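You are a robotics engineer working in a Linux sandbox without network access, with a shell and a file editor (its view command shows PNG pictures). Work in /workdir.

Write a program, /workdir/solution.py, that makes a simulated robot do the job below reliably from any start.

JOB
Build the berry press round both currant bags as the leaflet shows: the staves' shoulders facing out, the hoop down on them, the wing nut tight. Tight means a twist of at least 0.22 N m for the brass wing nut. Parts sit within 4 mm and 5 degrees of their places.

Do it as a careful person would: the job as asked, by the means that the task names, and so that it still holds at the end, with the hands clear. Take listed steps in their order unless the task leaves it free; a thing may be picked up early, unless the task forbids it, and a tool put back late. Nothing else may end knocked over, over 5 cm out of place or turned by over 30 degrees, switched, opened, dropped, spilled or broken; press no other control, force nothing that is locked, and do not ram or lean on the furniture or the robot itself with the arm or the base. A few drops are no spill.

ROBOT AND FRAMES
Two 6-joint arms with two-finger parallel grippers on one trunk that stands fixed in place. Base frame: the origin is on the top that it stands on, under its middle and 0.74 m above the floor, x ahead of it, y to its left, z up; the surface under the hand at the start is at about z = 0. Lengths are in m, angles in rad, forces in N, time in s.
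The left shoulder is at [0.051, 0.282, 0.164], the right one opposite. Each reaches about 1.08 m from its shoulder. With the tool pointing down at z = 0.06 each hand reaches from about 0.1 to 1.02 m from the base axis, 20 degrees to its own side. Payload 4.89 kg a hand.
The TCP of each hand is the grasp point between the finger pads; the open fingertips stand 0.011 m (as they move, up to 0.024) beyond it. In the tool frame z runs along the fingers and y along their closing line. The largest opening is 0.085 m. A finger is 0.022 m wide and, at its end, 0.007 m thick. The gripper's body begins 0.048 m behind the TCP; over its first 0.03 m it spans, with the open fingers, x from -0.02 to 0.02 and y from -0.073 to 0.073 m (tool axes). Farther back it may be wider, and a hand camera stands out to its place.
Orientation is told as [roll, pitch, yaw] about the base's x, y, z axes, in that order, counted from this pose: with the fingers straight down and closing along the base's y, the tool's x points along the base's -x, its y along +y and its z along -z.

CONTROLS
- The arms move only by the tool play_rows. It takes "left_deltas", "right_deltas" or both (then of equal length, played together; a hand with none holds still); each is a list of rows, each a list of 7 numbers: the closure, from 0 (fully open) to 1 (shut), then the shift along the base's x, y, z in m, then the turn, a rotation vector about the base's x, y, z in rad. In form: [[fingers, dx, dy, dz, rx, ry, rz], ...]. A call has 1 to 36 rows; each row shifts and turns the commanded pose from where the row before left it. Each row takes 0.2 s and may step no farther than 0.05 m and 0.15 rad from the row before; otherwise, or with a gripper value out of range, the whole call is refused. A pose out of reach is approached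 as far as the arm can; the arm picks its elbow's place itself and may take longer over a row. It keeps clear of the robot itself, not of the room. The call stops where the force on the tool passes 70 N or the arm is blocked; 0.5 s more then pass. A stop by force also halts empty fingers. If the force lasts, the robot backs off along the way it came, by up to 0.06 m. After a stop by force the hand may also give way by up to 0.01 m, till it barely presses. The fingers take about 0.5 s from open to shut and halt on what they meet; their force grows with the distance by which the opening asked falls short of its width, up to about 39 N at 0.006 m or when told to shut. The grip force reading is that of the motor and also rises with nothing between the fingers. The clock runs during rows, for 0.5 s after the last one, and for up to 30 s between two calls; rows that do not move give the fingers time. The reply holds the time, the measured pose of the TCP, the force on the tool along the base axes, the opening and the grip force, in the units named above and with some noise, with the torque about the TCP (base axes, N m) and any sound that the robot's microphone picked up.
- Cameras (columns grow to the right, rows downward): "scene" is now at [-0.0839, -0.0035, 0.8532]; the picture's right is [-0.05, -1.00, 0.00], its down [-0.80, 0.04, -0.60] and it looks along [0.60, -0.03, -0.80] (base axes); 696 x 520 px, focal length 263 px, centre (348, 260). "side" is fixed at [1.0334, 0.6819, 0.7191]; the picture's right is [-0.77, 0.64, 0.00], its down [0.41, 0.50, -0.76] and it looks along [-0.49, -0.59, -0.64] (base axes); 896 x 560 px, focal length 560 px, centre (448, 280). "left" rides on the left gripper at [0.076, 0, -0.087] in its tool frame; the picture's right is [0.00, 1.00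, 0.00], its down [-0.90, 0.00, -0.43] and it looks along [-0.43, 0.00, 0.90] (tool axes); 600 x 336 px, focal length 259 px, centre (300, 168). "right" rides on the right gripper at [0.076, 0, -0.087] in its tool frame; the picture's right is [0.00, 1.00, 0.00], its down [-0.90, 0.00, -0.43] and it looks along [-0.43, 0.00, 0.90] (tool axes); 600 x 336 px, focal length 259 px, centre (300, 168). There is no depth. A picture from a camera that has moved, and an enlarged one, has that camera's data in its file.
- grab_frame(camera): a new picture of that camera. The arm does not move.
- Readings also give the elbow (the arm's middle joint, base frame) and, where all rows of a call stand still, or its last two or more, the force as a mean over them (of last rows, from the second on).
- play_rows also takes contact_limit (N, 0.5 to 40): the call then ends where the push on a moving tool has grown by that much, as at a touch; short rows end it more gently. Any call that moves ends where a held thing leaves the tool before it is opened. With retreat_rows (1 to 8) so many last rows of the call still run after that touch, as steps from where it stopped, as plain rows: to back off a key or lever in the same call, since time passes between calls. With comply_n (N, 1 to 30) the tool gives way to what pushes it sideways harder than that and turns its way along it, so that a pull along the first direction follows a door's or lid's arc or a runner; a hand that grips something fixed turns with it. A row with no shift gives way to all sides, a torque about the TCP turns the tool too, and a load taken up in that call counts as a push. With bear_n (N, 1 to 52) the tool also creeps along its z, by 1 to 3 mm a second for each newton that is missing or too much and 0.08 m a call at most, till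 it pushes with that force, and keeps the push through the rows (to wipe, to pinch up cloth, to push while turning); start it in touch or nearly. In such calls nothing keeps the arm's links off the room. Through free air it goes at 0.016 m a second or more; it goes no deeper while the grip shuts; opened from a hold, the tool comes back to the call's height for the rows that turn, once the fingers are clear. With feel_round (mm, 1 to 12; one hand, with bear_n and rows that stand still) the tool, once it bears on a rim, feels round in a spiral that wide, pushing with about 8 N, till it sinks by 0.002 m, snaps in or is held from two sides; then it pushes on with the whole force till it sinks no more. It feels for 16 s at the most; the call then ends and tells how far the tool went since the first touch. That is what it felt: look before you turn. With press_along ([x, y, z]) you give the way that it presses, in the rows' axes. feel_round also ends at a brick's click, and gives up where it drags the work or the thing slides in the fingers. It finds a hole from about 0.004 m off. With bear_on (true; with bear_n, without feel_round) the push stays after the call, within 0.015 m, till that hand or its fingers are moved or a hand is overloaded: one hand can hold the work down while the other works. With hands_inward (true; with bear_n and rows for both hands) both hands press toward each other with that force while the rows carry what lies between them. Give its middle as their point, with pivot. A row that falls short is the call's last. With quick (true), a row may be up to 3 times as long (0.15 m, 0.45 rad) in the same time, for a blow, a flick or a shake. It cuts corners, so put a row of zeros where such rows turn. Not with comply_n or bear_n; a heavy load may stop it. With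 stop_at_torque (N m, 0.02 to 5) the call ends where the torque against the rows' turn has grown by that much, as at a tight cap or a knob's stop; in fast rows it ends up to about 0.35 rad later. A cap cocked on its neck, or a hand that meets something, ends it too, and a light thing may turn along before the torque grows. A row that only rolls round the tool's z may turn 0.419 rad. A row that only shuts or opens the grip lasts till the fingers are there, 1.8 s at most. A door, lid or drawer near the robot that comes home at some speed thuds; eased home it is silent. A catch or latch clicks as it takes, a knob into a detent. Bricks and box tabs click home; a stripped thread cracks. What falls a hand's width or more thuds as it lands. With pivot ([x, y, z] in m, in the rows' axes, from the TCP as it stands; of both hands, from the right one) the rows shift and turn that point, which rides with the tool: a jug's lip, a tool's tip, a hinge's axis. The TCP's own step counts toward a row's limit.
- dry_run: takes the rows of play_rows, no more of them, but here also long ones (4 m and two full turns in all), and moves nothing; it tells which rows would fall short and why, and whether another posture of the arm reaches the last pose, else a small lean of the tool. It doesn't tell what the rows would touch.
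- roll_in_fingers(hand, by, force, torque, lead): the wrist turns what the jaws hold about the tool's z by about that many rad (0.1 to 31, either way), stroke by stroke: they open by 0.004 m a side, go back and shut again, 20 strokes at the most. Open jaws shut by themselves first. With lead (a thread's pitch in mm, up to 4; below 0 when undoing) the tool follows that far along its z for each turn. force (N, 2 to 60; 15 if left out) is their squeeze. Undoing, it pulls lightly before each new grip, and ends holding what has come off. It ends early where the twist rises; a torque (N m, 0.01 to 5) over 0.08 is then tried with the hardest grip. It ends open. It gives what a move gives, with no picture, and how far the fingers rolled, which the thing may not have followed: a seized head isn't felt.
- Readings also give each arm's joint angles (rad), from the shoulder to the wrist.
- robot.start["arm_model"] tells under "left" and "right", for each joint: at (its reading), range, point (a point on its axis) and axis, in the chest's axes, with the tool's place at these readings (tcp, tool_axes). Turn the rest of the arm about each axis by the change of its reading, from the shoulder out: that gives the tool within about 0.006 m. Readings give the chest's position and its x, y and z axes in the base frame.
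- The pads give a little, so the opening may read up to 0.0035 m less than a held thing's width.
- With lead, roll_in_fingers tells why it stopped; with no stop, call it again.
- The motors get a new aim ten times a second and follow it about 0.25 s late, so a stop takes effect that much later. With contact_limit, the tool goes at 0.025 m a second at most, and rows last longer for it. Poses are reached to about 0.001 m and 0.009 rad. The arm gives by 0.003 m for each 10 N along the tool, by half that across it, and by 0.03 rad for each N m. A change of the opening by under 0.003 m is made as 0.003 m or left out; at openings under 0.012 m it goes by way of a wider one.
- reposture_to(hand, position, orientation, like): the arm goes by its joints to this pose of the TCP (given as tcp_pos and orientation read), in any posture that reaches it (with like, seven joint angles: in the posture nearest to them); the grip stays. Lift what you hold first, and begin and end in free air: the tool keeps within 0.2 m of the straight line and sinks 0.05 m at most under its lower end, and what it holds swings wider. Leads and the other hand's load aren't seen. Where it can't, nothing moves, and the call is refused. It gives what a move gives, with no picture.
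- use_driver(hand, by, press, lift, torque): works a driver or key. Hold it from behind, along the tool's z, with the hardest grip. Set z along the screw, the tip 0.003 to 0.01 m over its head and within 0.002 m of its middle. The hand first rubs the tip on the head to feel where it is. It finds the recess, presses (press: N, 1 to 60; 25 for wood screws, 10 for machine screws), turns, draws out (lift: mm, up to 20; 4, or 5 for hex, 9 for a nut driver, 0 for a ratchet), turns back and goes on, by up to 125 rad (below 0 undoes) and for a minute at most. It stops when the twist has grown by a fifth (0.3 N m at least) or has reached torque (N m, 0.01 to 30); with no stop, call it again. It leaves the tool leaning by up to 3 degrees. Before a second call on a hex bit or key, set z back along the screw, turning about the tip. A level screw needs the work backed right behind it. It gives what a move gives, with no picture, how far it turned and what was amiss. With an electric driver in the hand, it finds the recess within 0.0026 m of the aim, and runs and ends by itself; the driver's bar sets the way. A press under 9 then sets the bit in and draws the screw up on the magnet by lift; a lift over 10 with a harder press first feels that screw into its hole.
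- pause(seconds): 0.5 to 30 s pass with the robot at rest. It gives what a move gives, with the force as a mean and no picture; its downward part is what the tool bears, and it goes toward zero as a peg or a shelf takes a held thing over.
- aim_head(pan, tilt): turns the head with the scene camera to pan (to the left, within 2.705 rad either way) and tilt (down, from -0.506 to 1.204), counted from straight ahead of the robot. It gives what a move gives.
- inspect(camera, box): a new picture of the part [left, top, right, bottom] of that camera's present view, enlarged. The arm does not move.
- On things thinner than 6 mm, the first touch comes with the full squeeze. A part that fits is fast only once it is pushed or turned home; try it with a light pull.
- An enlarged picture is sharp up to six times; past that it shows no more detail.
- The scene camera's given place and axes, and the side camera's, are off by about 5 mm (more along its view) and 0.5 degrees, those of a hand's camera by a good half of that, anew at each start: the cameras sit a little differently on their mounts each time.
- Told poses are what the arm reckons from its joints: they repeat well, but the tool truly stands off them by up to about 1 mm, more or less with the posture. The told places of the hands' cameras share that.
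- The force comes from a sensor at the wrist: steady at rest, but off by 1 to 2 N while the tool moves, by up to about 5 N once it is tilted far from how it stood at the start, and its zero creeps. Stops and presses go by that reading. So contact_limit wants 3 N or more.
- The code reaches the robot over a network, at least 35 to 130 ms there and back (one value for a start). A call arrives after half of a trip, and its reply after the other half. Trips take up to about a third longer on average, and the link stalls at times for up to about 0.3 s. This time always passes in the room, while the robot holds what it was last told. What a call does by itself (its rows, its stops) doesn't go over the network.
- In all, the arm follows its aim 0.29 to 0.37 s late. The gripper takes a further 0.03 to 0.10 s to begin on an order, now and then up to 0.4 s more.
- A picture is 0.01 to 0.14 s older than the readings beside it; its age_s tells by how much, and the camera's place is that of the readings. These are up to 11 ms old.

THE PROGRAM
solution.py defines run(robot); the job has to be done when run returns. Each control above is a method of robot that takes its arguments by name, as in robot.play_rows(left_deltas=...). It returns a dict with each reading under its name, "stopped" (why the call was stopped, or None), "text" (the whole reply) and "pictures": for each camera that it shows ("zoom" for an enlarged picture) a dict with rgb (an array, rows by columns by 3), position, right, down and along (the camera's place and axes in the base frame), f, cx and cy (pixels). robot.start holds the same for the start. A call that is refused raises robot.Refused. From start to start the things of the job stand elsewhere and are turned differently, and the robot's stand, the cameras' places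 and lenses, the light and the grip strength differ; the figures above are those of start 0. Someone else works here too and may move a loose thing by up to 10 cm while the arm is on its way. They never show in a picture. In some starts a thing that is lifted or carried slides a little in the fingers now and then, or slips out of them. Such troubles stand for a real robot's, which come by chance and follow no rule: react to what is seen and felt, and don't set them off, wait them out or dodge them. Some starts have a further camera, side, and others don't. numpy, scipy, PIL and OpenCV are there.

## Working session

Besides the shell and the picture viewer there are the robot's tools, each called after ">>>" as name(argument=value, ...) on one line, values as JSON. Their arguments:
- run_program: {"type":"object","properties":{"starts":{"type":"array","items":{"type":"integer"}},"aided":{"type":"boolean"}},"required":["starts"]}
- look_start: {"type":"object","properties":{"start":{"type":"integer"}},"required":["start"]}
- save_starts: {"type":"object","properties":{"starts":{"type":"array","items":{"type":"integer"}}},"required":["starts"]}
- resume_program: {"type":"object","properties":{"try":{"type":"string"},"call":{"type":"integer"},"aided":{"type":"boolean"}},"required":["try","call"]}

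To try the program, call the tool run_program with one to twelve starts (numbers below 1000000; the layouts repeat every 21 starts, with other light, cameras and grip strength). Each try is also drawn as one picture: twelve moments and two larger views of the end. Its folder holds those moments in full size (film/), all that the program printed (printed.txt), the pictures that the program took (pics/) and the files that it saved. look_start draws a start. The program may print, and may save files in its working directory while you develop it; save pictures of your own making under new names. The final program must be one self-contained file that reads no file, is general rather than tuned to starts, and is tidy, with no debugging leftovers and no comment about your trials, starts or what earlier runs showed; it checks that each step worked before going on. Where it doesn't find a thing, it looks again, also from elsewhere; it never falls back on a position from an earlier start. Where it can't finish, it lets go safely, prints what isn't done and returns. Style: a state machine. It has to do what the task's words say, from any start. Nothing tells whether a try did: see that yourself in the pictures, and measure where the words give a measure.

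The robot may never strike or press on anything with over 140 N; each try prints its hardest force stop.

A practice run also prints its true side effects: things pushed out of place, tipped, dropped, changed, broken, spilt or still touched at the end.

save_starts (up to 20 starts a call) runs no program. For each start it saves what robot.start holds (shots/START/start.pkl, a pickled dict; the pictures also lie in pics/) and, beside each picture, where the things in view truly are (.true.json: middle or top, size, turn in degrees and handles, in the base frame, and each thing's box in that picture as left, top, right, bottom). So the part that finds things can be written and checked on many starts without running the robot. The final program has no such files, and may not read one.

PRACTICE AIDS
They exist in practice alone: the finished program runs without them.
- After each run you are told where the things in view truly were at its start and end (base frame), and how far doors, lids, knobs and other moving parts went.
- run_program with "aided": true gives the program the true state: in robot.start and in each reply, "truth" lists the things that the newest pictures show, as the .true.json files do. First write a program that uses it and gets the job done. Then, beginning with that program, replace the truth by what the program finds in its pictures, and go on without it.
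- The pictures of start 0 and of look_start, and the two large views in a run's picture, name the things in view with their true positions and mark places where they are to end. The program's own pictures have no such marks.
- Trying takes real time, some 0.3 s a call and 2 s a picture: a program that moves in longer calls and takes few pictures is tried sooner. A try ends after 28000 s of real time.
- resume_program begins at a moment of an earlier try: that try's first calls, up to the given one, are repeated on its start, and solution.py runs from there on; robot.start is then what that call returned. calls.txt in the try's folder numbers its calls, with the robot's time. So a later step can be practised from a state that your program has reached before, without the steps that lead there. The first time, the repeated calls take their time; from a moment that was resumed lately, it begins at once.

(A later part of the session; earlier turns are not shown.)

View /tmp/leaf.png

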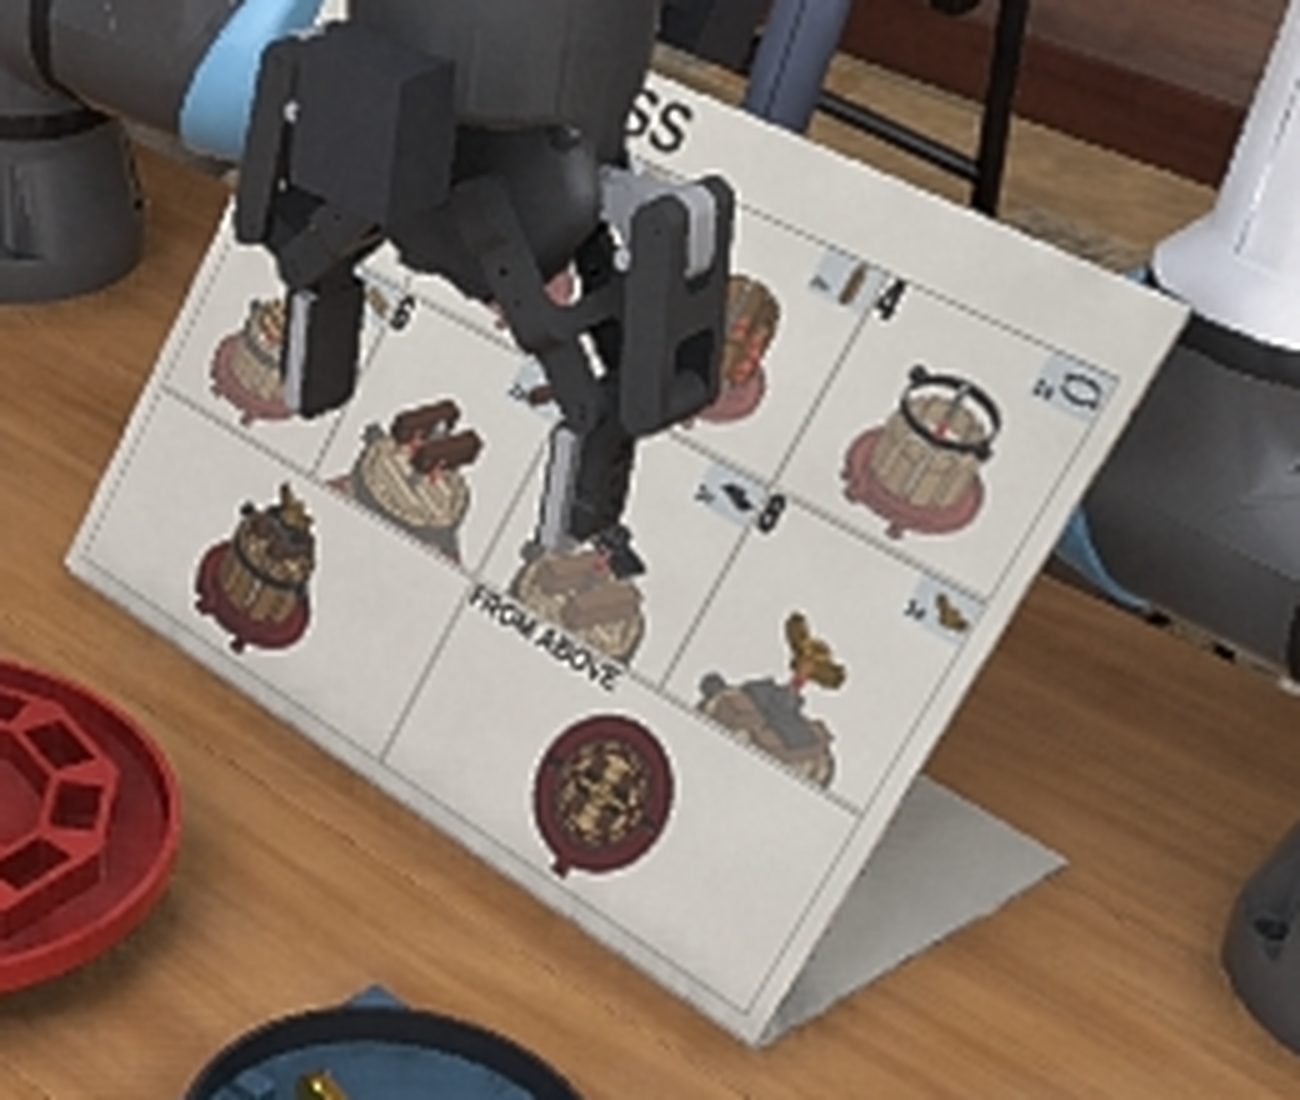

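View /tmp/a.png

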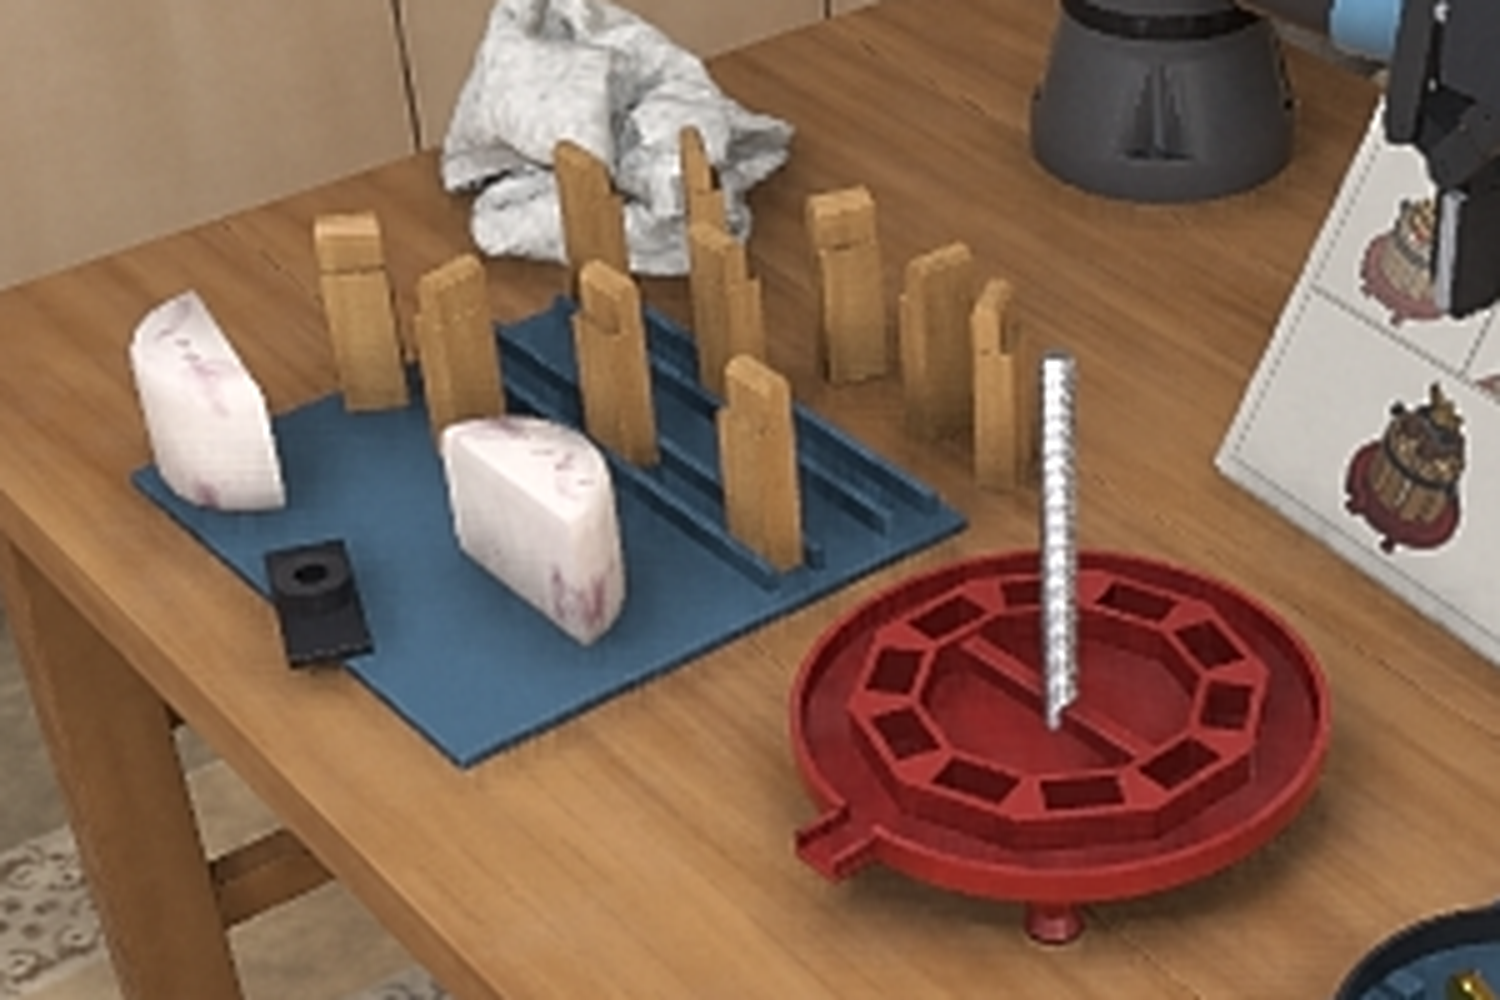

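```bash
cd /workdir && python3 -c "
from PIL import Image, ImageDraw
import os
for g in range(2):
    W=Image.new('RGB',(3*660,4*400))
    for i in range(10):
        s=g*10+i
        im=Image.open(f'shots/{s}/pics/000_scene.png').crop((183,190,513,390)).resize((660,400),Image.LANCZOS)
        ImageDraw.Draw(im).text((5,5),str(s),fill='yellow')
        W.paste(im,((i%3)*660,(i//3)*400))
    W.save(f'/tmp/m{g}.png')
for s in range(20): print(s, os.path.exists(f'shots/{s}/pics/000_side.png'), end='; ')
"; python3 - <<'E'
import json,glob,collections
for s in range(20):
    th={}
    for f in glob.glob(f'/workdir/shots/{s}/pics/*.true.json'):
        for t in json.load(open(f))['things']:
            th[(t['name'],tuple(t['centre']))]=t
    print('--',s)
    for k in sorted(th):
        t=th[k]
        if s<4 or 'stave' not in t['name'] or t['tilt']: print(t['name'],t['centre'],t['size'],t['yaw'],t['tilt'],t['foot_top_z'], {a:b for a,b in t.items() if a not in ('name','centre','size','yaw','tilt','foot_top_z','box')} or '')
E
```

```text
0 True; 1 True; 2 True; 3 True; 4 True; 5 True; 6 True; 7 True; 8 True; 9 True; 10 True; 11 True; 12 True; 13 True; 14 True; 15 True; 16 True; 17 True; 18 True; 19 True; -- 0
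dark press block [0.658, 0.461, 0.012] [0.024, 0.09, 0.024] 81.0 0 [0.0, 0.024] 
half-round press board [0.609, 0.233, 0.022] [0.111, 0.048, 0.028] -90.0 0 [0.008, 0.036] 
half-round press board [0.654, 0.365, 0.021] [0.111, 0.048, 0.028] 74.0 11 [0.0, 0.042] 
muslin currant bag [0.557, -0.249, 0.043] [0.102, 0.044, 0.07] 92.0 0 [0.008, 0.078] 
muslin currant bag [0.637, -0.433, 0.043] [0.102, 0.044, 0.07] -100.0 0 [0.008, 0.078] 
oak press stave [0.343, -0.256, 0.048] [0.018, 0.03, 0.096] -91.0 0 [0.0, 0.096] 
oak press stave [0.345, -0.206, 0.048] [0.018, 0.03, 0.096] 128.0 0 [0.0, 0.096] 
oak press stave [0.346, -0.326, 0.048] [0.018, 0.03, 0.096] 76.0 0 [0.0, 0.096] 
oak press stave [0.362, -0.423, 0.048] [0.018, 0.03, 0.096] 153.0 0 [0.0, 0.096] 
oak press stave [0.416, -0.323, 0.056] [0.018, 0.03, 0.096] -178.0 0 [0.008, 0.104] 
oak press stave [0.419, -0.435, 0.056] [0.018, 0.03, 0.096] -178.0 0 [0.008, 0.104] 
oak press stave [0.477, -0.209, 0.056] [0.018, 0.03, 0.096] 2.0 0 [0.008, 0.104] 
oak press stave [0.48, -0.321, 0.056] [0.018, 0.03, 0.096] 2.0 0 [0.008, 0.104] 
oak press stave [0.53, -0.375, 0.056] [0.018, 0.03, 0.096] -77.0 0 [0.008, 0.104] 
oak press stave [0.544, -0.44, 0.056] [0.018, 0.03, 0.096] 60.0 0 [0.008, 0.104] 
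red press base [0.479, -0.011, 0.099] [0.216, 0.236, 0.197] 94.0 0 [0.0, 0.197] 
-- 1
dark press block [0.467, 0.384, 0.02] [0.024, 0.09, 0.024] 87.0 0 [0.008, 0.032] 
half-round press board [0.595, 0.391, 0.022] [0.111, 0.048, 0.028] -168.0 0 [0.008, 0.036] 
half-round press board [0.648, 0.128, 0.021] [0.111, 0.048, 0.028] 111.0 9 [0.0, 0.042] 
muslin currant bag [0.513, -0.333, 0.043] [0.102, 0.044, 0.07] -87.0 0 [0.008, 0.078] 
muslin currant bag [0.663, -0.198, 0.039] [0.102, 0.044, 0.07] -5.0 22 [-0.005, 0.084] 
oak press stave [0.342, -0.315, 0.048] [0.018, 0.03, 0.096] 109.0 0 [0.0, 0.096] 
oak press stave [0.345, -0.222, 0.048] [0.018, 0.03, 0.096] 97.0 0 [0.0, 0.096] 
oak press stave [0.402, -0.355, 0.056] [0.018, 0.03, 0.096] -180.0 0 [0.008, 0.104] 
oak press stave [0.402, -0.299, 0.056] [0.018, 0.03, 0.096] -180.0 0 [0.008, 0.104] 
oak press stave [0.467, -0.355, 0.056] [0.018, 0.03, 0.096] 0.0 0 [0.008, 0.104] 
oak press stave [0.467, -0.299, 0.056] [0.018, 0.03, 0.096] 0.0 0 [0.008, 0.104] 
oak press stave [0.526, -0.476, 0.056] [0.018, 0.03, 0.096] -51.0 0 [0.008, 0.104] 
oak press stave [0.6, -0.581, 0.009] [0.018, 0.03, 0.096] 59.0 90 [0.0, 0.018] 
oak press stave [0.641, -0.447, 0.056] [0.018, 0.03, 0.096] -120.0 0 [0.008, 0.104] 
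oak press stave [0.641, -0.378, 0.056] [0.018, 0.03, 0.096] -16.0 0 [0.008, 0.104] 
red press base [0.451, -0.058, 0.099] [0.216, 0.236, 0.197] 89.0 0 [0.0, 0.197] 
-- 2
dark press block [0.43, 0.51, 0.018] [0.024, 0.09, 0.024] 50.0 10 [0.0, 0.037] 
half-round press board [0.623, 0.506, 0.019] [0.111, 0.048, 0.028] 41.0 9 [-0.004, 0.042] 
half-round press board [0.662, 0.226, 0.02] [0.111, 0.048, 0.028] -164.0 8 [-0.002, 0.043] 
muslin currant bag [0.547, -0.181, 0.043] [0.102, 0.044, 0.07] 90.0 0 [0.008, 0.078] 
muslin currant bag [0.574, -0.346, 0.043] [0.102, 0.044, 0.07] 9.0 0 [0.008, 0.078] 
oak press stave [0.32, -0.366, 0.009] [0.018, 0.03, 0.096] -7.0 90 [0.0, 0.018] 
oak press stave [0.329, -0.142, 0.015] [0.018, 0.03, 0.096] 96.0 90 [0.0, 0.03] 
oak press stave [0.346, -0.231, 0.048] [0.018, 0.03, 0.096] -94.0 0 [0.0, 0.096] 
oak press stave [0.403, -0.251, 0.056] [0.018, 0.03, 0.096] -180.0 0 [0.008, 0.104] 
oak press stave [0.403, -0.139, 0.056] [0.018, 0.03, 0.096] -180.0 0 [0.008, 0.104] 
oak press stave [0.468, -0.195, 0.056] [0.018, 0.03, 0.096] 0.0 0 [0.008, 0.104] 
oak press stave [0.468, -0.139, 0.056] [0.018, 0.03, 0.096] 0.0 0 [0.008, 0.104] 
oak press stave [0.528, -0.277, 0.056] [0.018, 0.03, 0.096] -179.0 0 [0.008, 0.104] 
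oak press stave [0.529, -0.455, 0.009] [0.018, 0.03, 0.096] 98.0 90 [0.0, 0.018] 
oak press stave [0.617, -0.147, 0.056] [0.018, 0.03, 0.096] -19.0 0 [0.008, 0.104] 
red press base [0.509, 0.033, 0.099] [0.216, 0.236, 0.197] 85.0 0 [0.0, 0.197] 
-- 3
dark press block [0.465, 0.561, 0.018] [0.024, 0.09, 0.024] -53.0 10 [0.0, 0.035] 
half-round press board [0.623, 0.323, 0.022] [0.111, 0.048, 0.028] -85.0 0 [0.008, 0.036] 
half-round press board [0.637, 0.556, 0.022] [0.111, 0.048, 0.028] 48.0 8 [0.0, 0.043] 
muslin currant bag [0.55, -0.275, 0.043] [0.102, 0.044, 0.07] -90.0 0 [0.008, 0.078] 
muslin currant bag [0.556, -0.156, 0.043] [0.102, 0.044, 0.07] -91.0 0 [0.008, 0.078] 
oak press stave [0.3, -0.184, 0.009] [0.018, 0.03, 0.096] 1.0 90 [0.0, 0.018] 
oak press stave [0.305, -0.315, 0.009] [0.018, 0.03, 0.096] -91.0 90 [0.0, 0.018] 
oak press stave [0.35, -0.229, 0.048] [0.018, 0.03, 0.096] -21.0 0 [0.0, 0.096] 
oak press stave [0.362, -0.091, 0.048] [0.018, 0.03, 0.096] 170.0 0 [0.0, 0.096] 
oak press stave [0.402, -0.205, 0.056] [0.018, 0.03, 0.096] 180.0 0 [0.008, 0.104] 
oak press stave [0.402, -0.101, 0.056] [0.018, 0.03, 0.096] 2.0 0 [0.008, 0.104] 
oak press stave [0.467, -0.205, 0.056] [0.018, 0.03, 0.096] 0.0 0 [0.008, 0.104] 
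oak press stave [0.499, -0.253, 0.056] [0.018, 0.03, 0.096] -79.0 0 [0.008, 0.104] 
oak press stave [0.597, -0.07, 0.056] [0.018, 0.03, 0.096] 24.0 0 [0.008, 0.104] 
oak press stave [0.607, -0.3, 0.056] [0.018, 0.03, 0.096] -105.0 0 [0.008, 0.104] 
red press base [0.487, 0.082, 0.099] [0.216, 0.236, 0.197] 93.0 0 [0.0, 0.197] 
-- 4
dark press block [0.447, 0.43, 0.02] [0.024, 0.09, 0.024] 116.0 0 [0.008, 0.032] 
half-round press board [0.578, 0.434, 0.022] [0.111, 0.048, 0.028] -85.0 0 [0.008, 0.036] 
half-round press board [0.648, 0.187, 0.021] [0.111, 0.048, 0.028] 78.0 11 [0.0, 0.041] 
muslin currant bag [0.546, -0.235, 0.043] [0.102, 0.044, 0.07] 90.0 0 [0.008, 0.078] 
muslin currant bag [0.614, -0.389, 0.043] [0.102, 0.044, 0.07] -2.0 0 [0.008, 0.078] 
oak press stave [0.31, -0.244, 0.009] [0.018, 0.03, 0.096] -5.0 90 [0.0, 0.018] 
oak press stave [0.454, -0.513, 0.015] [0.018, 0.03, 0.096] -9.0 90 [0.0, 0.03] 
red press base [0.465, -0.021, 0.099] [0.216, 0.236, 0.197] 85.0 0 [0.0, 0.197] 
-- 5
dark press block [0.409, 0.568, 0.016] [0.024, 0.09, 0.024] -90.0 22 [0.0, 0.031] 
half-round press board [0.634, 0.547, 0.022] [0.111, 0.048, 0.028] -34.0 0 [0.008, 0.036] 
half-round press board [0.649, 0.304, 0.02] [0.111, 0.048, 0.028] -11.0 7 [-0.001, 0.042] 
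muslin currant bag [0.552, -0.1, 0.043] [0.102, 0.044, 0.07] -178.0 0 [0.008, 0.078] 
muslin currant bag [0.645, -0.313, 0.043] [0.102, 0.044, 0.07] 0.0 0 [0.008, 0.078] 
oak press stave [0.326, -0.221, 0.009] [0.018, 0.03, 0.096] -39.0 90 [0.0, 0.018] 
oak press stave [0.503, -0.418, 0.015] [0.018, 0.03, 0.096] -21.0 90 [0.0, 0.03] 
red press base [0.464, 0.081, 0.099] [0.216, 0.236, 0.197] 92.0 0 [0.0, 0.197] 
-- 6
dark press block [0.439, 0.361, 0.018] [0.024, 0.09, 0.024] 40.0 9 [0.0, 0.037] 
half-round press board [0.615, 0.333, 0.022] [0.111, 0.048, 0.028] 15.0 0 [0.008, 0.036] 
half-round press board [0.634, 0.064, 0.022] [0.111, 0.048, 0.028] -83.0 0 [0.008, 0.036] 
muslin currant bag [0.57, -0.565, 0.041] [0.102, 0.044, 0.07] 103.0 10 [-0.003, 0.085] 
muslin currant bag [0.572, -0.261, 0.043] [0.102, 0.044, 0.07] -19.0 0 [0.008, 0.078] 
oak press stave [0.444, -0.62, 0.009] [0.018, 0.03, 0.096] 90.0 90 [0.0, 0.018] 
red press base [0.472, -0.1, 0.099] [0.216, 0.236, 0.197] 90.0 0 [0.0, 0.197] 
-- 7
dark press block [0.419, 0.537, 0.02] [0.024, 0.09, 0.024] -96.0 0 [0.008, 0.032] 
half-round press board [0.577, 0.571, 0.019] [0.111, 0.048, 0.028] -6.0 14 [-0.001, 0.04] 
half-round press board [0.649, 0.341, 0.019] [0.111, 0.048, 0.028] -100.0 12 [-0.002, 0.04] 
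muslin currant bag [0.539, -0.197, 0.043] [0.102, 0.044, 0.07] -93.0 0 [0.008, 0.078] 
muslin currant bag [0.67, -0.311, 0.039] [0.102, 0.044, 0.07] -115.0 13 [-0.005, 0.082] 
oak press stave [0.457, -0.408, 0.015] [0.018, 0.03, 0.096] -1.0 90 [0.0, 0.03] 
red press base [0.466, 0.089, 0.099] [0.216, 0.236, 0.197] 91.0 0 [0.0, 0.197] 
-- 8
dark press block [0.397, 0.389, 0.02] [0.024, 0.09, 0.024] 15.0 0 [0.008, 0.032] 
half-round press board [0.609, 0.183, 0.022] [0.111, 0.048, 0.028] -90.0 0 [0.008, 0.036] 
half-round press board [0.617, 0.388, 0.022] [0.111, 0.048, 0.028] 55.0 0 [0.008, 0.036] 
muslin currant bag [0.517, -0.384, 0.043] [0.102, 0.044, 0.07] 108.0 0 [0.008, 0.078] 
muslin currant bag [0.62, -0.225, 0.043] [0.102, 0.044, 0.07] -150.0 0 [0.008, 0.078] 
red press base [0.482, -0.055, 0.099] [0.216, 0.236, 0.197] 90.0 0 [0.0, 0.197] 
-- 9
dark press block [0.562, 0.36, 0.02] [0.024, 0.09, 0.024] -31.0 0 [0.008, 0.032] 
half-round press board [0.603, 0.142, 0.022] [0.111, 0.048, 0.028] -92.0 0 [0.008, 0.036] 
half-round press board [0.643, 0.295, 0.022] [0.111, 0.048, 0.028] -105.0 0 [0.008, 0.036] 
muslin currant bag [0.55, -0.475, 0.043] [0.102, 0.044, 0.07] -90.0 0 [0.008, 0.078] 
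muslin currant bag [0.553, -0.351, 0.043] [0.102, 0.044, 0.07] 92.0 0 [0.008, 0.078] 
oak press stave [0.345, -0.244, 0.015] [0.018, 0.03, 0.096] -148.0 90 [0.0, 0.03] 
oak press stave [0.519, -0.628, 0.009] [0.018, 0.03, 0.096] 142.0 90 [0.0, 0.018] 
oak press stave [0.567, -0.212, 0.015] [0.018, 0.03, 0.096] -18.0 90 [0.0, 0.03] 
red press base [0.472, -0.1, 0.099] [0.216, 0.236, 0.197] 90.0 0 [0.0, 0.197] 
-- 10
dark press block [0.469, 0.336, 0.02] [0.024, 0.09, 0.024] 17.0 0 [0.008, 0.032] 
half-round press board [0.606, 0.274, 0.022] [0.111, 0.048, 0.028] 93.0 0 [0.008, 0.036] 
half-round press board [0.618, 0.13, 0.022] [0.111, 0.048, 0.028] -87.0 0 [0.008, 0.036] 
muslin currant bag [0.525, -0.364, 0.043] [0.102, 0.044, 0.07] -84.0 0 [0.008, 0.078] 
muslin currant bag [0.595, -0.494, 0.043] [0.102, 0.044, 0.07] 3.0 0 [0.008, 0.078] 
oak press stave [0.506, -0.615, 0.015] [0.018, 0.03, 0.096] 172.0 90 [0.0, 0.03] 
oak press stave [0.565, -0.599, 0.009] [0.018, 0.03, 0.096] 116.0 90 [0.0, 0.018] 
oak press stave [0.634, -0.642, 0.009] [0.018, 0.03, 0.096] 61.0 90 [0.0, 0.018] 
red press base [0.458, -0.121, 0.099] [0.216, 0.236, 0.197] -91.0 0 [0.0, 0.197] 
-- 11
dark press block [0.449, 0.366, 0.019] [0.024, 0.09, 0.024] 37.0 9 [0.0, 0.038] 
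half-round press board [0.629, 0.316, 0.022] [0.111, 0.048, 0.028] -83.0 0 [0.008, 0.036] 
half-round press board [0.649, 0.101, 0.022] [0.111, 0.048, 0.028] 95.0 0 [0.008, 0.036] 
muslin currant bag [0.511, -0.483, 0.043] [0.102, 0.044, 0.07] 67.0 0 [0.008, 0.078] 
muslin currant bag [0.537, -0.302, 0.043] [0.102, 0.044, 0.07] 97.0 0 [0.008, 0.078] 
red press base [0.472, -0.1, 0.099] [0.216, 0.236, 0.197] 90.0 0 [0.0, 0.197] 
-- 12
dark press block [0.367, 0.438, 0.019] [0.024, 0.09, 0.024] -91.0 9 [0.0, 0.037] 
half-round press board [0.593, 0.461, 0.021] [0.111, 0.048, 0.028] -80.0 8 [-0.001, 0.042] 
half-round press board [0.648, 0.225, 0.022] [0.111, 0.048, 0.028] 119.0 10 [0.0, 0.044] 
muslin currant bag [0.546, -0.235, 0.043] [0.102, 0.044, 0.07] 90.0 0 [0.008, 0.078] 
muslin currant bag [0.55, -0.375, 0.043] [0.102, 0.044, 0.07] -90.0 0 [0.008, 0.078] 
oak press stave [0.314, -0.268, 0.009] [0.018, 0.03, 0.096] -67.0 90 [0.0, 0.018] 
oak press stave [0.444, -0.126, 0.042] [0.018, 0.03, 0.096] -6.0 50 [-0.001, 0.085] 
oak press stave [0.658, -0.104, 0.009] [0.018, 0.03, 0.096] -151.0 90 [0.0, 0.018] 
red press base [0.472, 0.0, 0.099] [0.216, 0.236, 0.197] 90.0 0 [0.0, 0.197] 
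-- 13
dark press block [0.491, 0.562, 0.019] [0.024, 0.09, 0.024] 114.0 15 [0.0, 0.038] 
half-round press board [0.654, 0.399, 0.02] [0.111, 0.048, 0.028] -161.0 7 [-0.002, 0.042] 
half-round press board [0.659, 0.555, 0.018] [0.111, 0.048, 0.028] -83.0 10 [-0.001, 0.037] 
muslin currant bag [0.547, -0.112, 0.043] [0.102, 0.044, 0.07] 48.0 0 [0.008, 0.078] 
muslin currant bag [0.581, -0.364, 0.041] [0.102, 0.044, 0.07] -50.0 8 [-0.001, 0.084] 
oak press stave [0.314, -0.231, 0.009] [0.018, 0.03, 0.096] -63.0 90 [0.0, 0.018] 
oak press stave [0.363, -0.025, 0.013] [0.018, 0.03, 0.096] 90.0 94 [0.0, 0.027] 
oak press stave [0.441, -0.435, 0.01] [0.018, 0.03, 0.096] 164.0 90 [0.0, 0.02] 
red press base [0.472, 0.1, 0.099] [0.216, 0.236, 0.197] 90.0 0 [0.0, 0.197] 
-- 14
dark press block [0.515, 0.439, 0.02] [0.024, 0.09, 0.024] -175.0 0 [0.008, 0.032] 
half-round press board [0.636, 0.467, 0.02] [0.111, 0.048, 0.028] -65.0 9 [-0.003, 0.044] 
half-round press board [0.648, 0.216, 0.022] [0.111, 0.048, 0.028] -69.0 0 [0.008, 0.036] 
muslin currant bag [0.55, -0.375, 0.043] [0.102, 0.044, 0.07] -90.0 0 [0.008, 0.078] 
muslin currant bag [0.579, -0.181, 0.043] [0.102, 0.044, 0.07] 147.0 0 [0.008, 0.078] 
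oak press stave [0.313, -0.429, 0.009] [0.018, 0.03, 0.096] -34.0 90 [0.0, 0.018] 
oak press stave [0.567, -0.532, 0.009] [0.018, 0.03, 0.096] 66.0 90 [0.0, 0.018] 
red press base [0.509, -0.003, 0.099] [0.216, 0.236, 0.197] 91.0 0 [0.0, 0.197] 
-- 15
dark press block [0.374, 0.42, 0.019] [0.024, 0.09, 0.024] -76.0 9 [0.0, 0.039] 
half-round press board [0.567, 0.464, 0.019] [0.111, 0.048, 0.028] 2.0 14 [0.0, 0.039] 
half-round press board [0.667, 0.253, 0.019] [0.111, 0.048, 0.028] -90.0 11 [0.0, 0.037] 
muslin currant bag [0.601, -0.196, 0.043] [0.102, 0.044, 0.07] -95.0 0 [0.008, 0.078] 
muslin currant bag [0.609, -0.453, 0.043] [0.102, 0.044, 0.07] 165.0 0 [0.008, 0.078] 
red press base [0.459, -0.006, 0.099] [0.216, 0.236, 0.197] 92.0 0 [0.0, 0.197] 
-- 16
dark press block [0.393, 0.451, 0.019] [0.024, 0.09, 0.024] 65.0 13 [0.0, 0.038] 
half-round press board [0.577, 0.428, 0.022] [0.111, 0.048, 0.028] 159.0 0 [0.008, 0.036] 
half-round press board [0.646, 0.26, 0.02] [0.111, 0.048, 0.028] -73.0 14 [-0.003, 0.042] 
muslin currant bag [0.546, -0.235, 0.043] [0.102, 0.044, 0.07] 90.0 0 [0.008, 0.078] 
muslin currant bag [0.55, -0.375, 0.043] [0.102, 0.044, 0.07] -90.0 0 [0.008, 0.078] 
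red press base [0.471, -0.017, 0.099] [0.216, 0.236, 0.197] 97.0 0 [0.0, 0.197] 
-- 17
dark press block [0.498, 0.539, 0.02] [0.024, 0.09, 0.024] 157.0 0 [0.008, 0.032] 
half-round press board [0.609, 0.333, 0.022] [0.111, 0.048, 0.028] -90.0 0 [0.008, 0.036] 
half-round press board [0.647, 0.545, 0.022] [0.111, 0.048, 0.028] -118.0 0 [0.008, 0.036] 
muslin currant bag [0.557, -0.157, 0.043] [0.102, 0.044, 0.07] 109.0 0 [0.008, 0.078] 
muslin currant bag [0.564, -0.322, 0.043] [0.102, 0.044, 0.07] -151.0 0 [0.008, 0.078] 
oak press stave [0.305, -0.348, 0.009] [0.018, 0.03, 0.096] 71.0 90 [0.0, 0.018] 
oak press stave [0.577, -0.011, 0.009] [0.018, 0.03, 0.096] -89.0 90 [0.0, 0.018] 
red press base [0.472, 0.1, 0.099] [0.216, 0.236, 0.197] 90.0 0 [0.0, 0.197] 
-- 18
dark press block [0.511, 0.399, 0.02] [0.024, 0.09, 0.024] -93.0 0 [0.008, 0.032] 
half-round press board [0.619, 0.168, 0.022] [0.111, 0.048, 0.028] -97.0 0 [0.008, 0.036] 
half-round press board [0.652, 0.404, 0.019] [0.111, 0.048, 0.028] -47.0 9 [-0.004, 0.041] 
muslin currant bag [0.55, -0.295, 0.043] [0.102, 0.044, 0.07] 77.0 0 [0.008, 0.078] 
muslin currant bag [0.659, -0.246, 0.041] [0.102, 0.044, 0.07] -166.0 11 [-0.003, 0.086] 
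oak press stave [0.309, -0.454, 0.015] [0.018, 0.03, 0.096] 93.0 90 [0.0, 0.03] 
red press base [0.451, -0.069, 0.099] [0.216, 0.236, 0.197] 84.0 0 [0.0, 0.197] 
-- 19
dark press block [0.397, 0.508, 0.02] [0.024, 0.09, 0.024] 1.0 0 [0.008, 0.032] 
half-round press board [0.608, 0.471, 0.022] [0.111, 0.048, 0.028] 179.0 0 [0.008, 0.036] 
half-round press board [0.659, 0.259, 0.02] [0.111, 0.048, 0.028] -152.0 9 [-0.003, 0.043] 
muslin currant bag [0.527, -0.155, 0.043] [0.102, 0.044, 0.07] 70.0 0 [0.008, 0.078] 
muslin currant bag [0.55, -0.325, 0.043] [0.102, 0.044, 0.07] -90.0 0 [0.008, 0.078] 
oak press stave [0.31, -0.347, 0.009] [0.018, 0.03, 0.096] 28.0 90 [0.0, 0.018] 
oak press stave [0.473, -0.45, 0.015] [0.018, 0.03, 0.096] -22.0 90 [0.0, 0.03] 
red press base [0.452, 0.036, 0.099] [0.216, 0.236, 0.197] 90.0 0 [0.0, 0.197] 
```

View /tmp/m0.png

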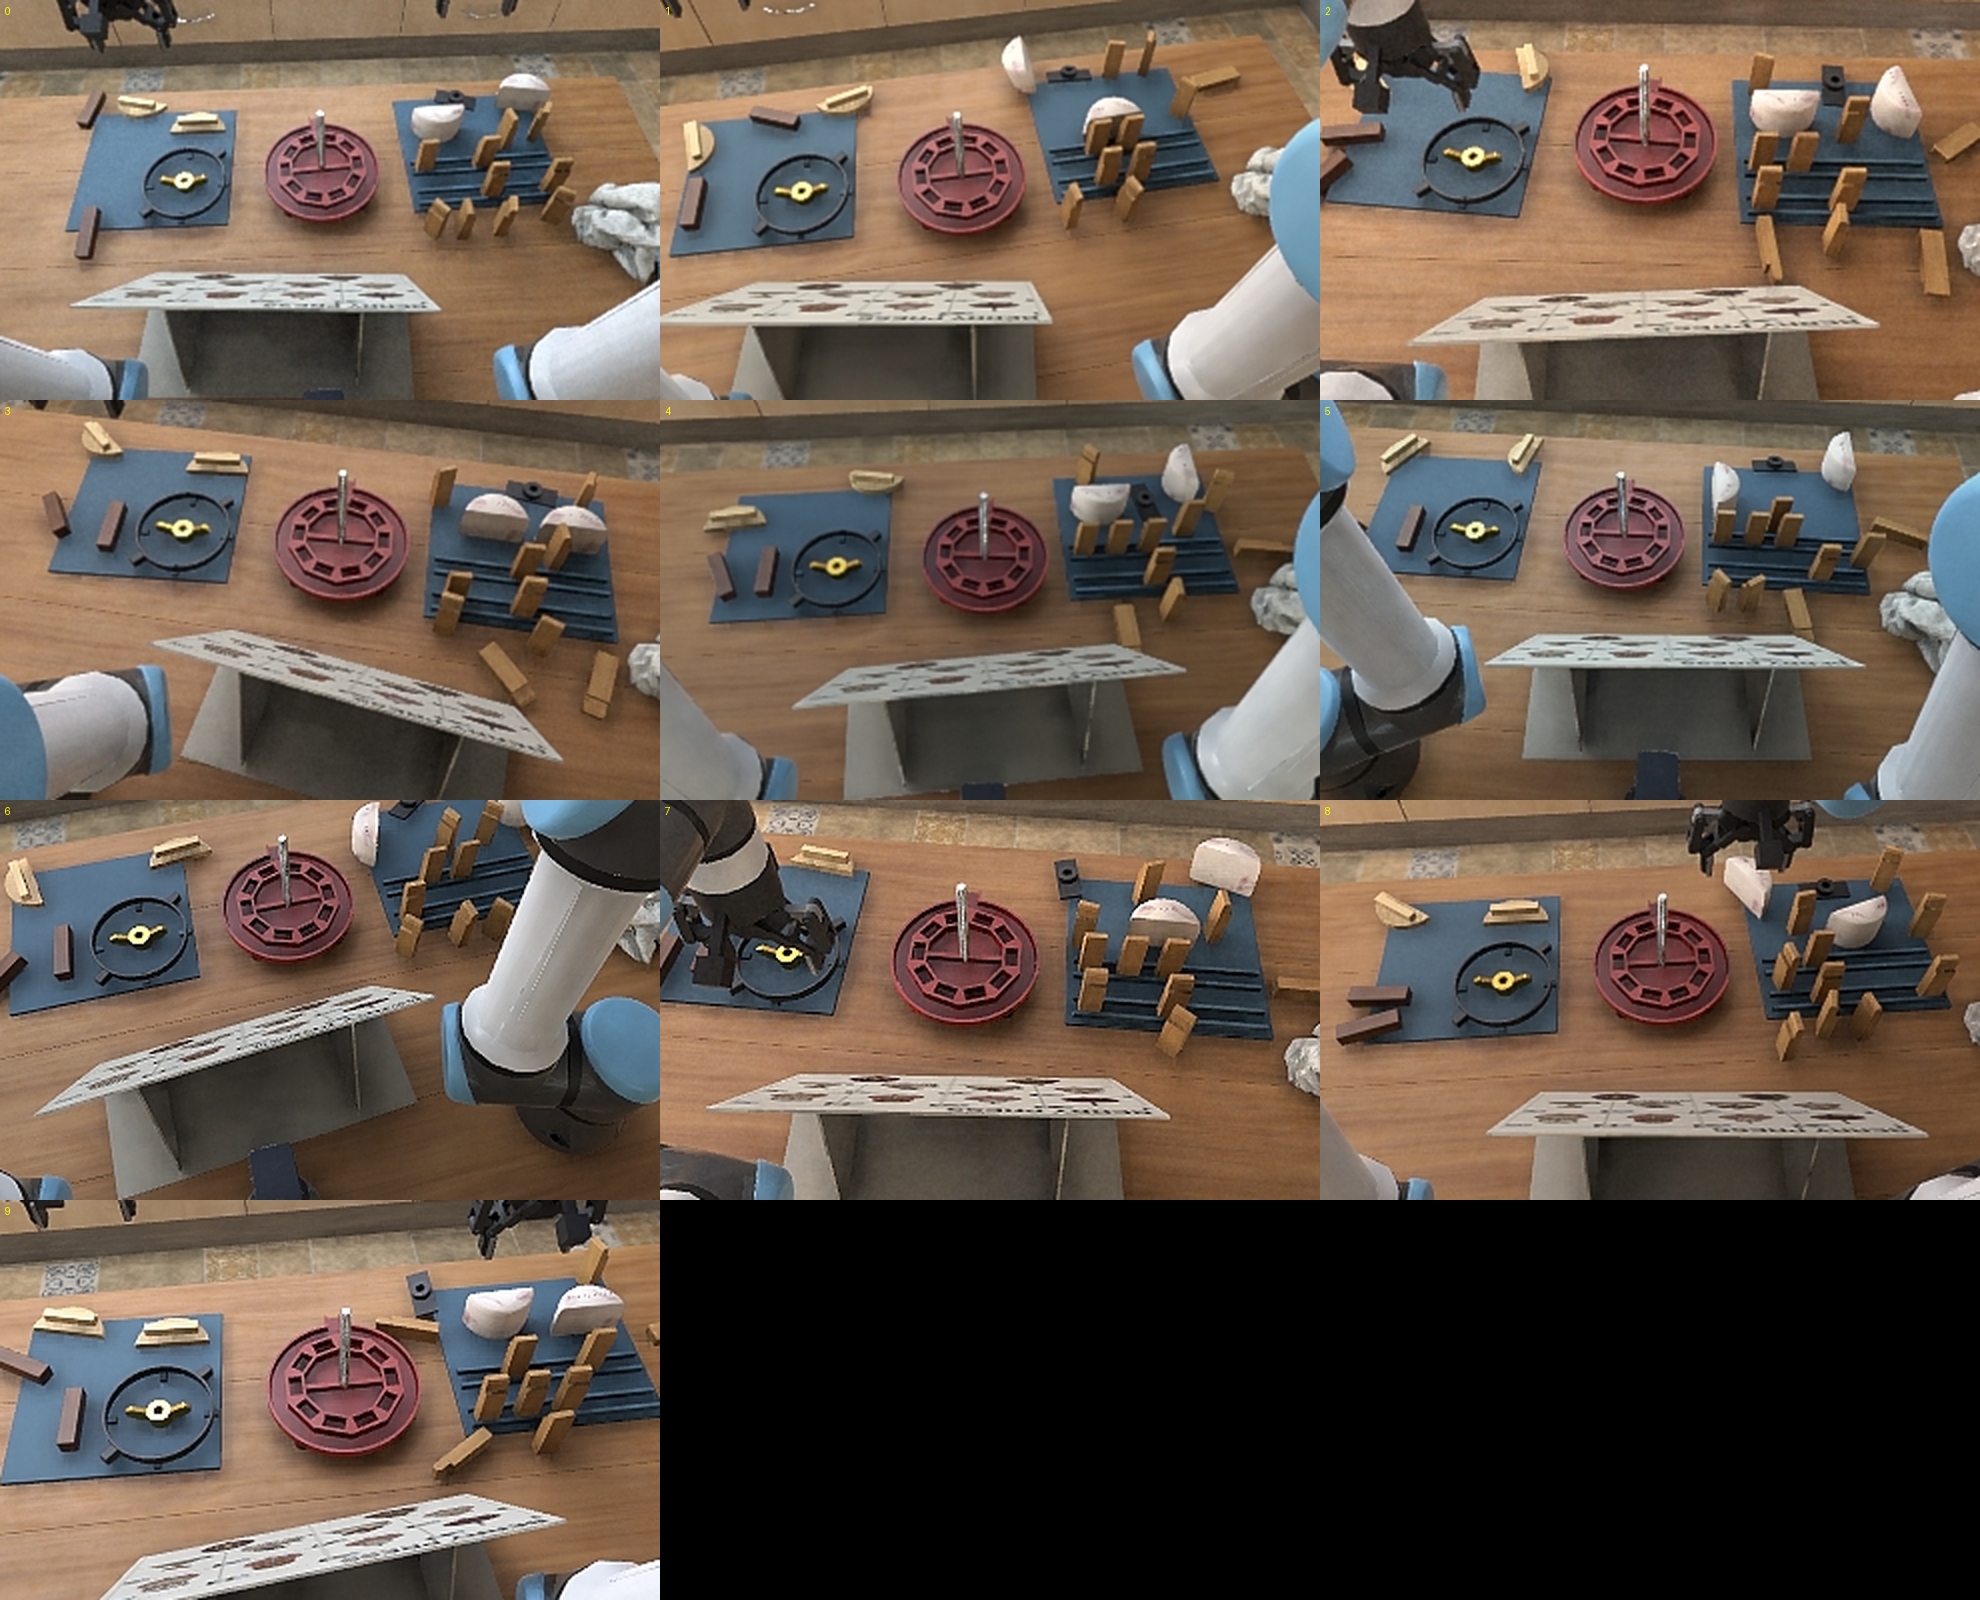

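View /tmp/m1.png

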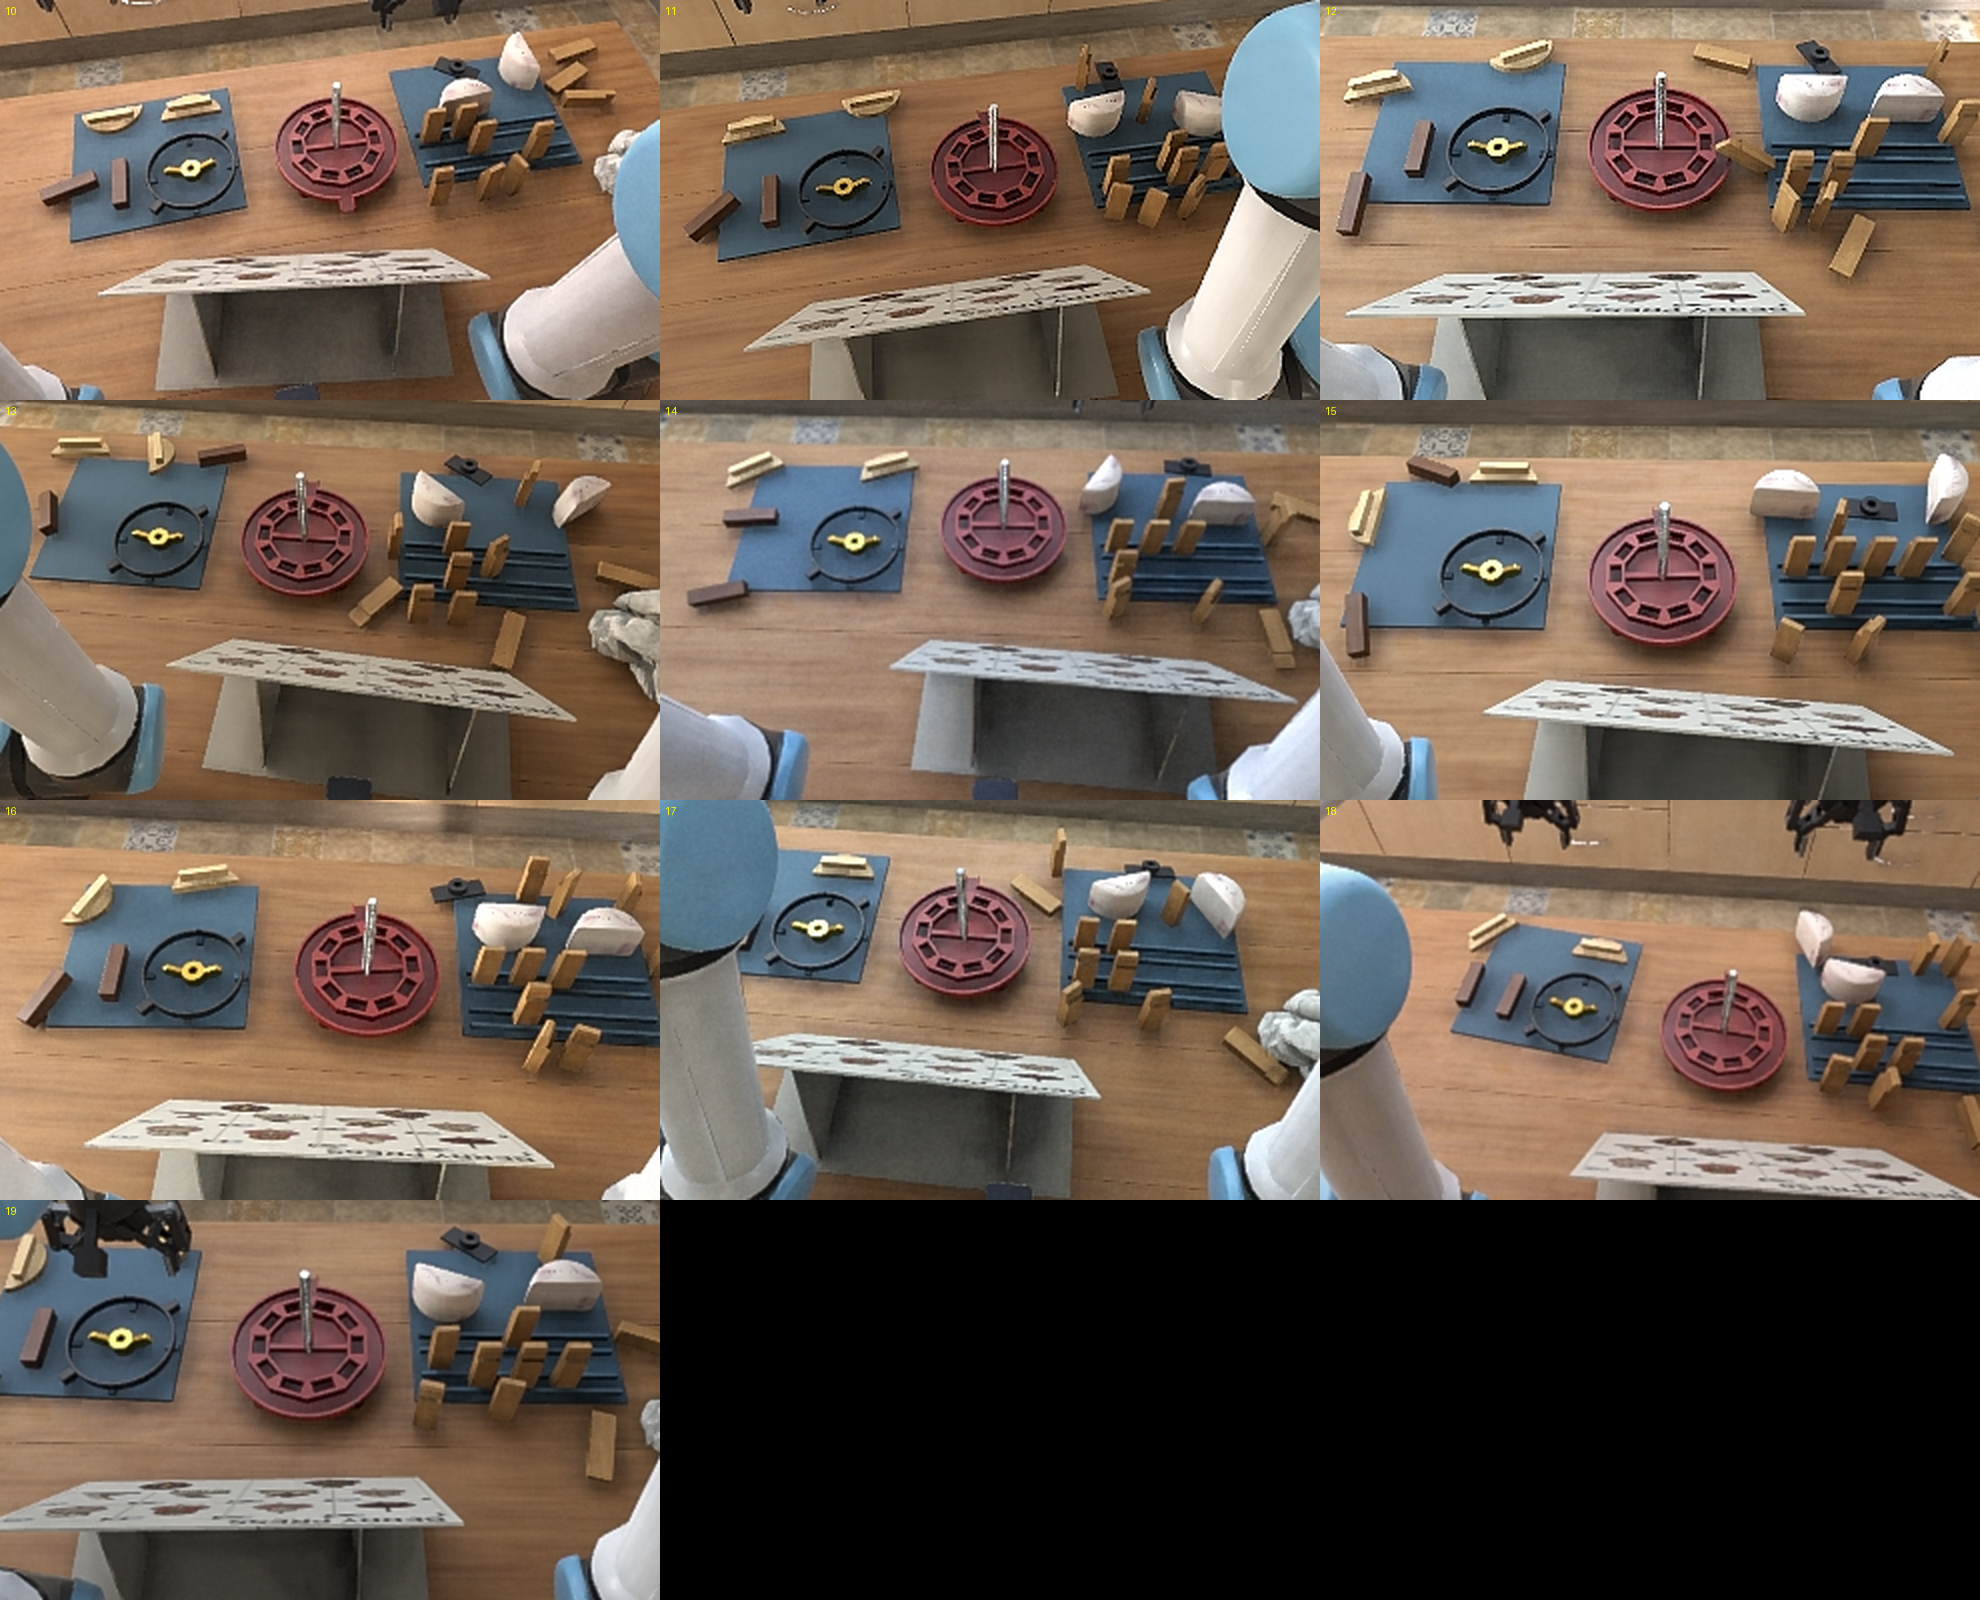

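```bash
cd /workdir && cat > solution.py <<'E'
import numpy as np
from PIL import Image
def run(robot):
    r=robot.play_rows(left_deltas=[[0,-0.01,0.04,0.02,0,0,0]]*8)
    print(r['text'])
    r=robot.grab_frame(camera='side')
    print(r.keys())
    for i,b in enumerate([[470,90,710,305],[500,95,620,200],[590,120,710,240],[470,160,590,260],[550,190,670,305]]):
        r=robot.inspect(camera='side',box=b)
        p=r['pictures']['zoom']
        print({k:(v if k!='rgb' else v.shape) for k,v in p.items()})
        Image.fromarray(p['rgb']).save(f'leaf{i}.png')
    print(r['text'])
    print(robot.start.get('truth'))
    print([a for a in dir(robot)])
E
```

```text
(no output)
```

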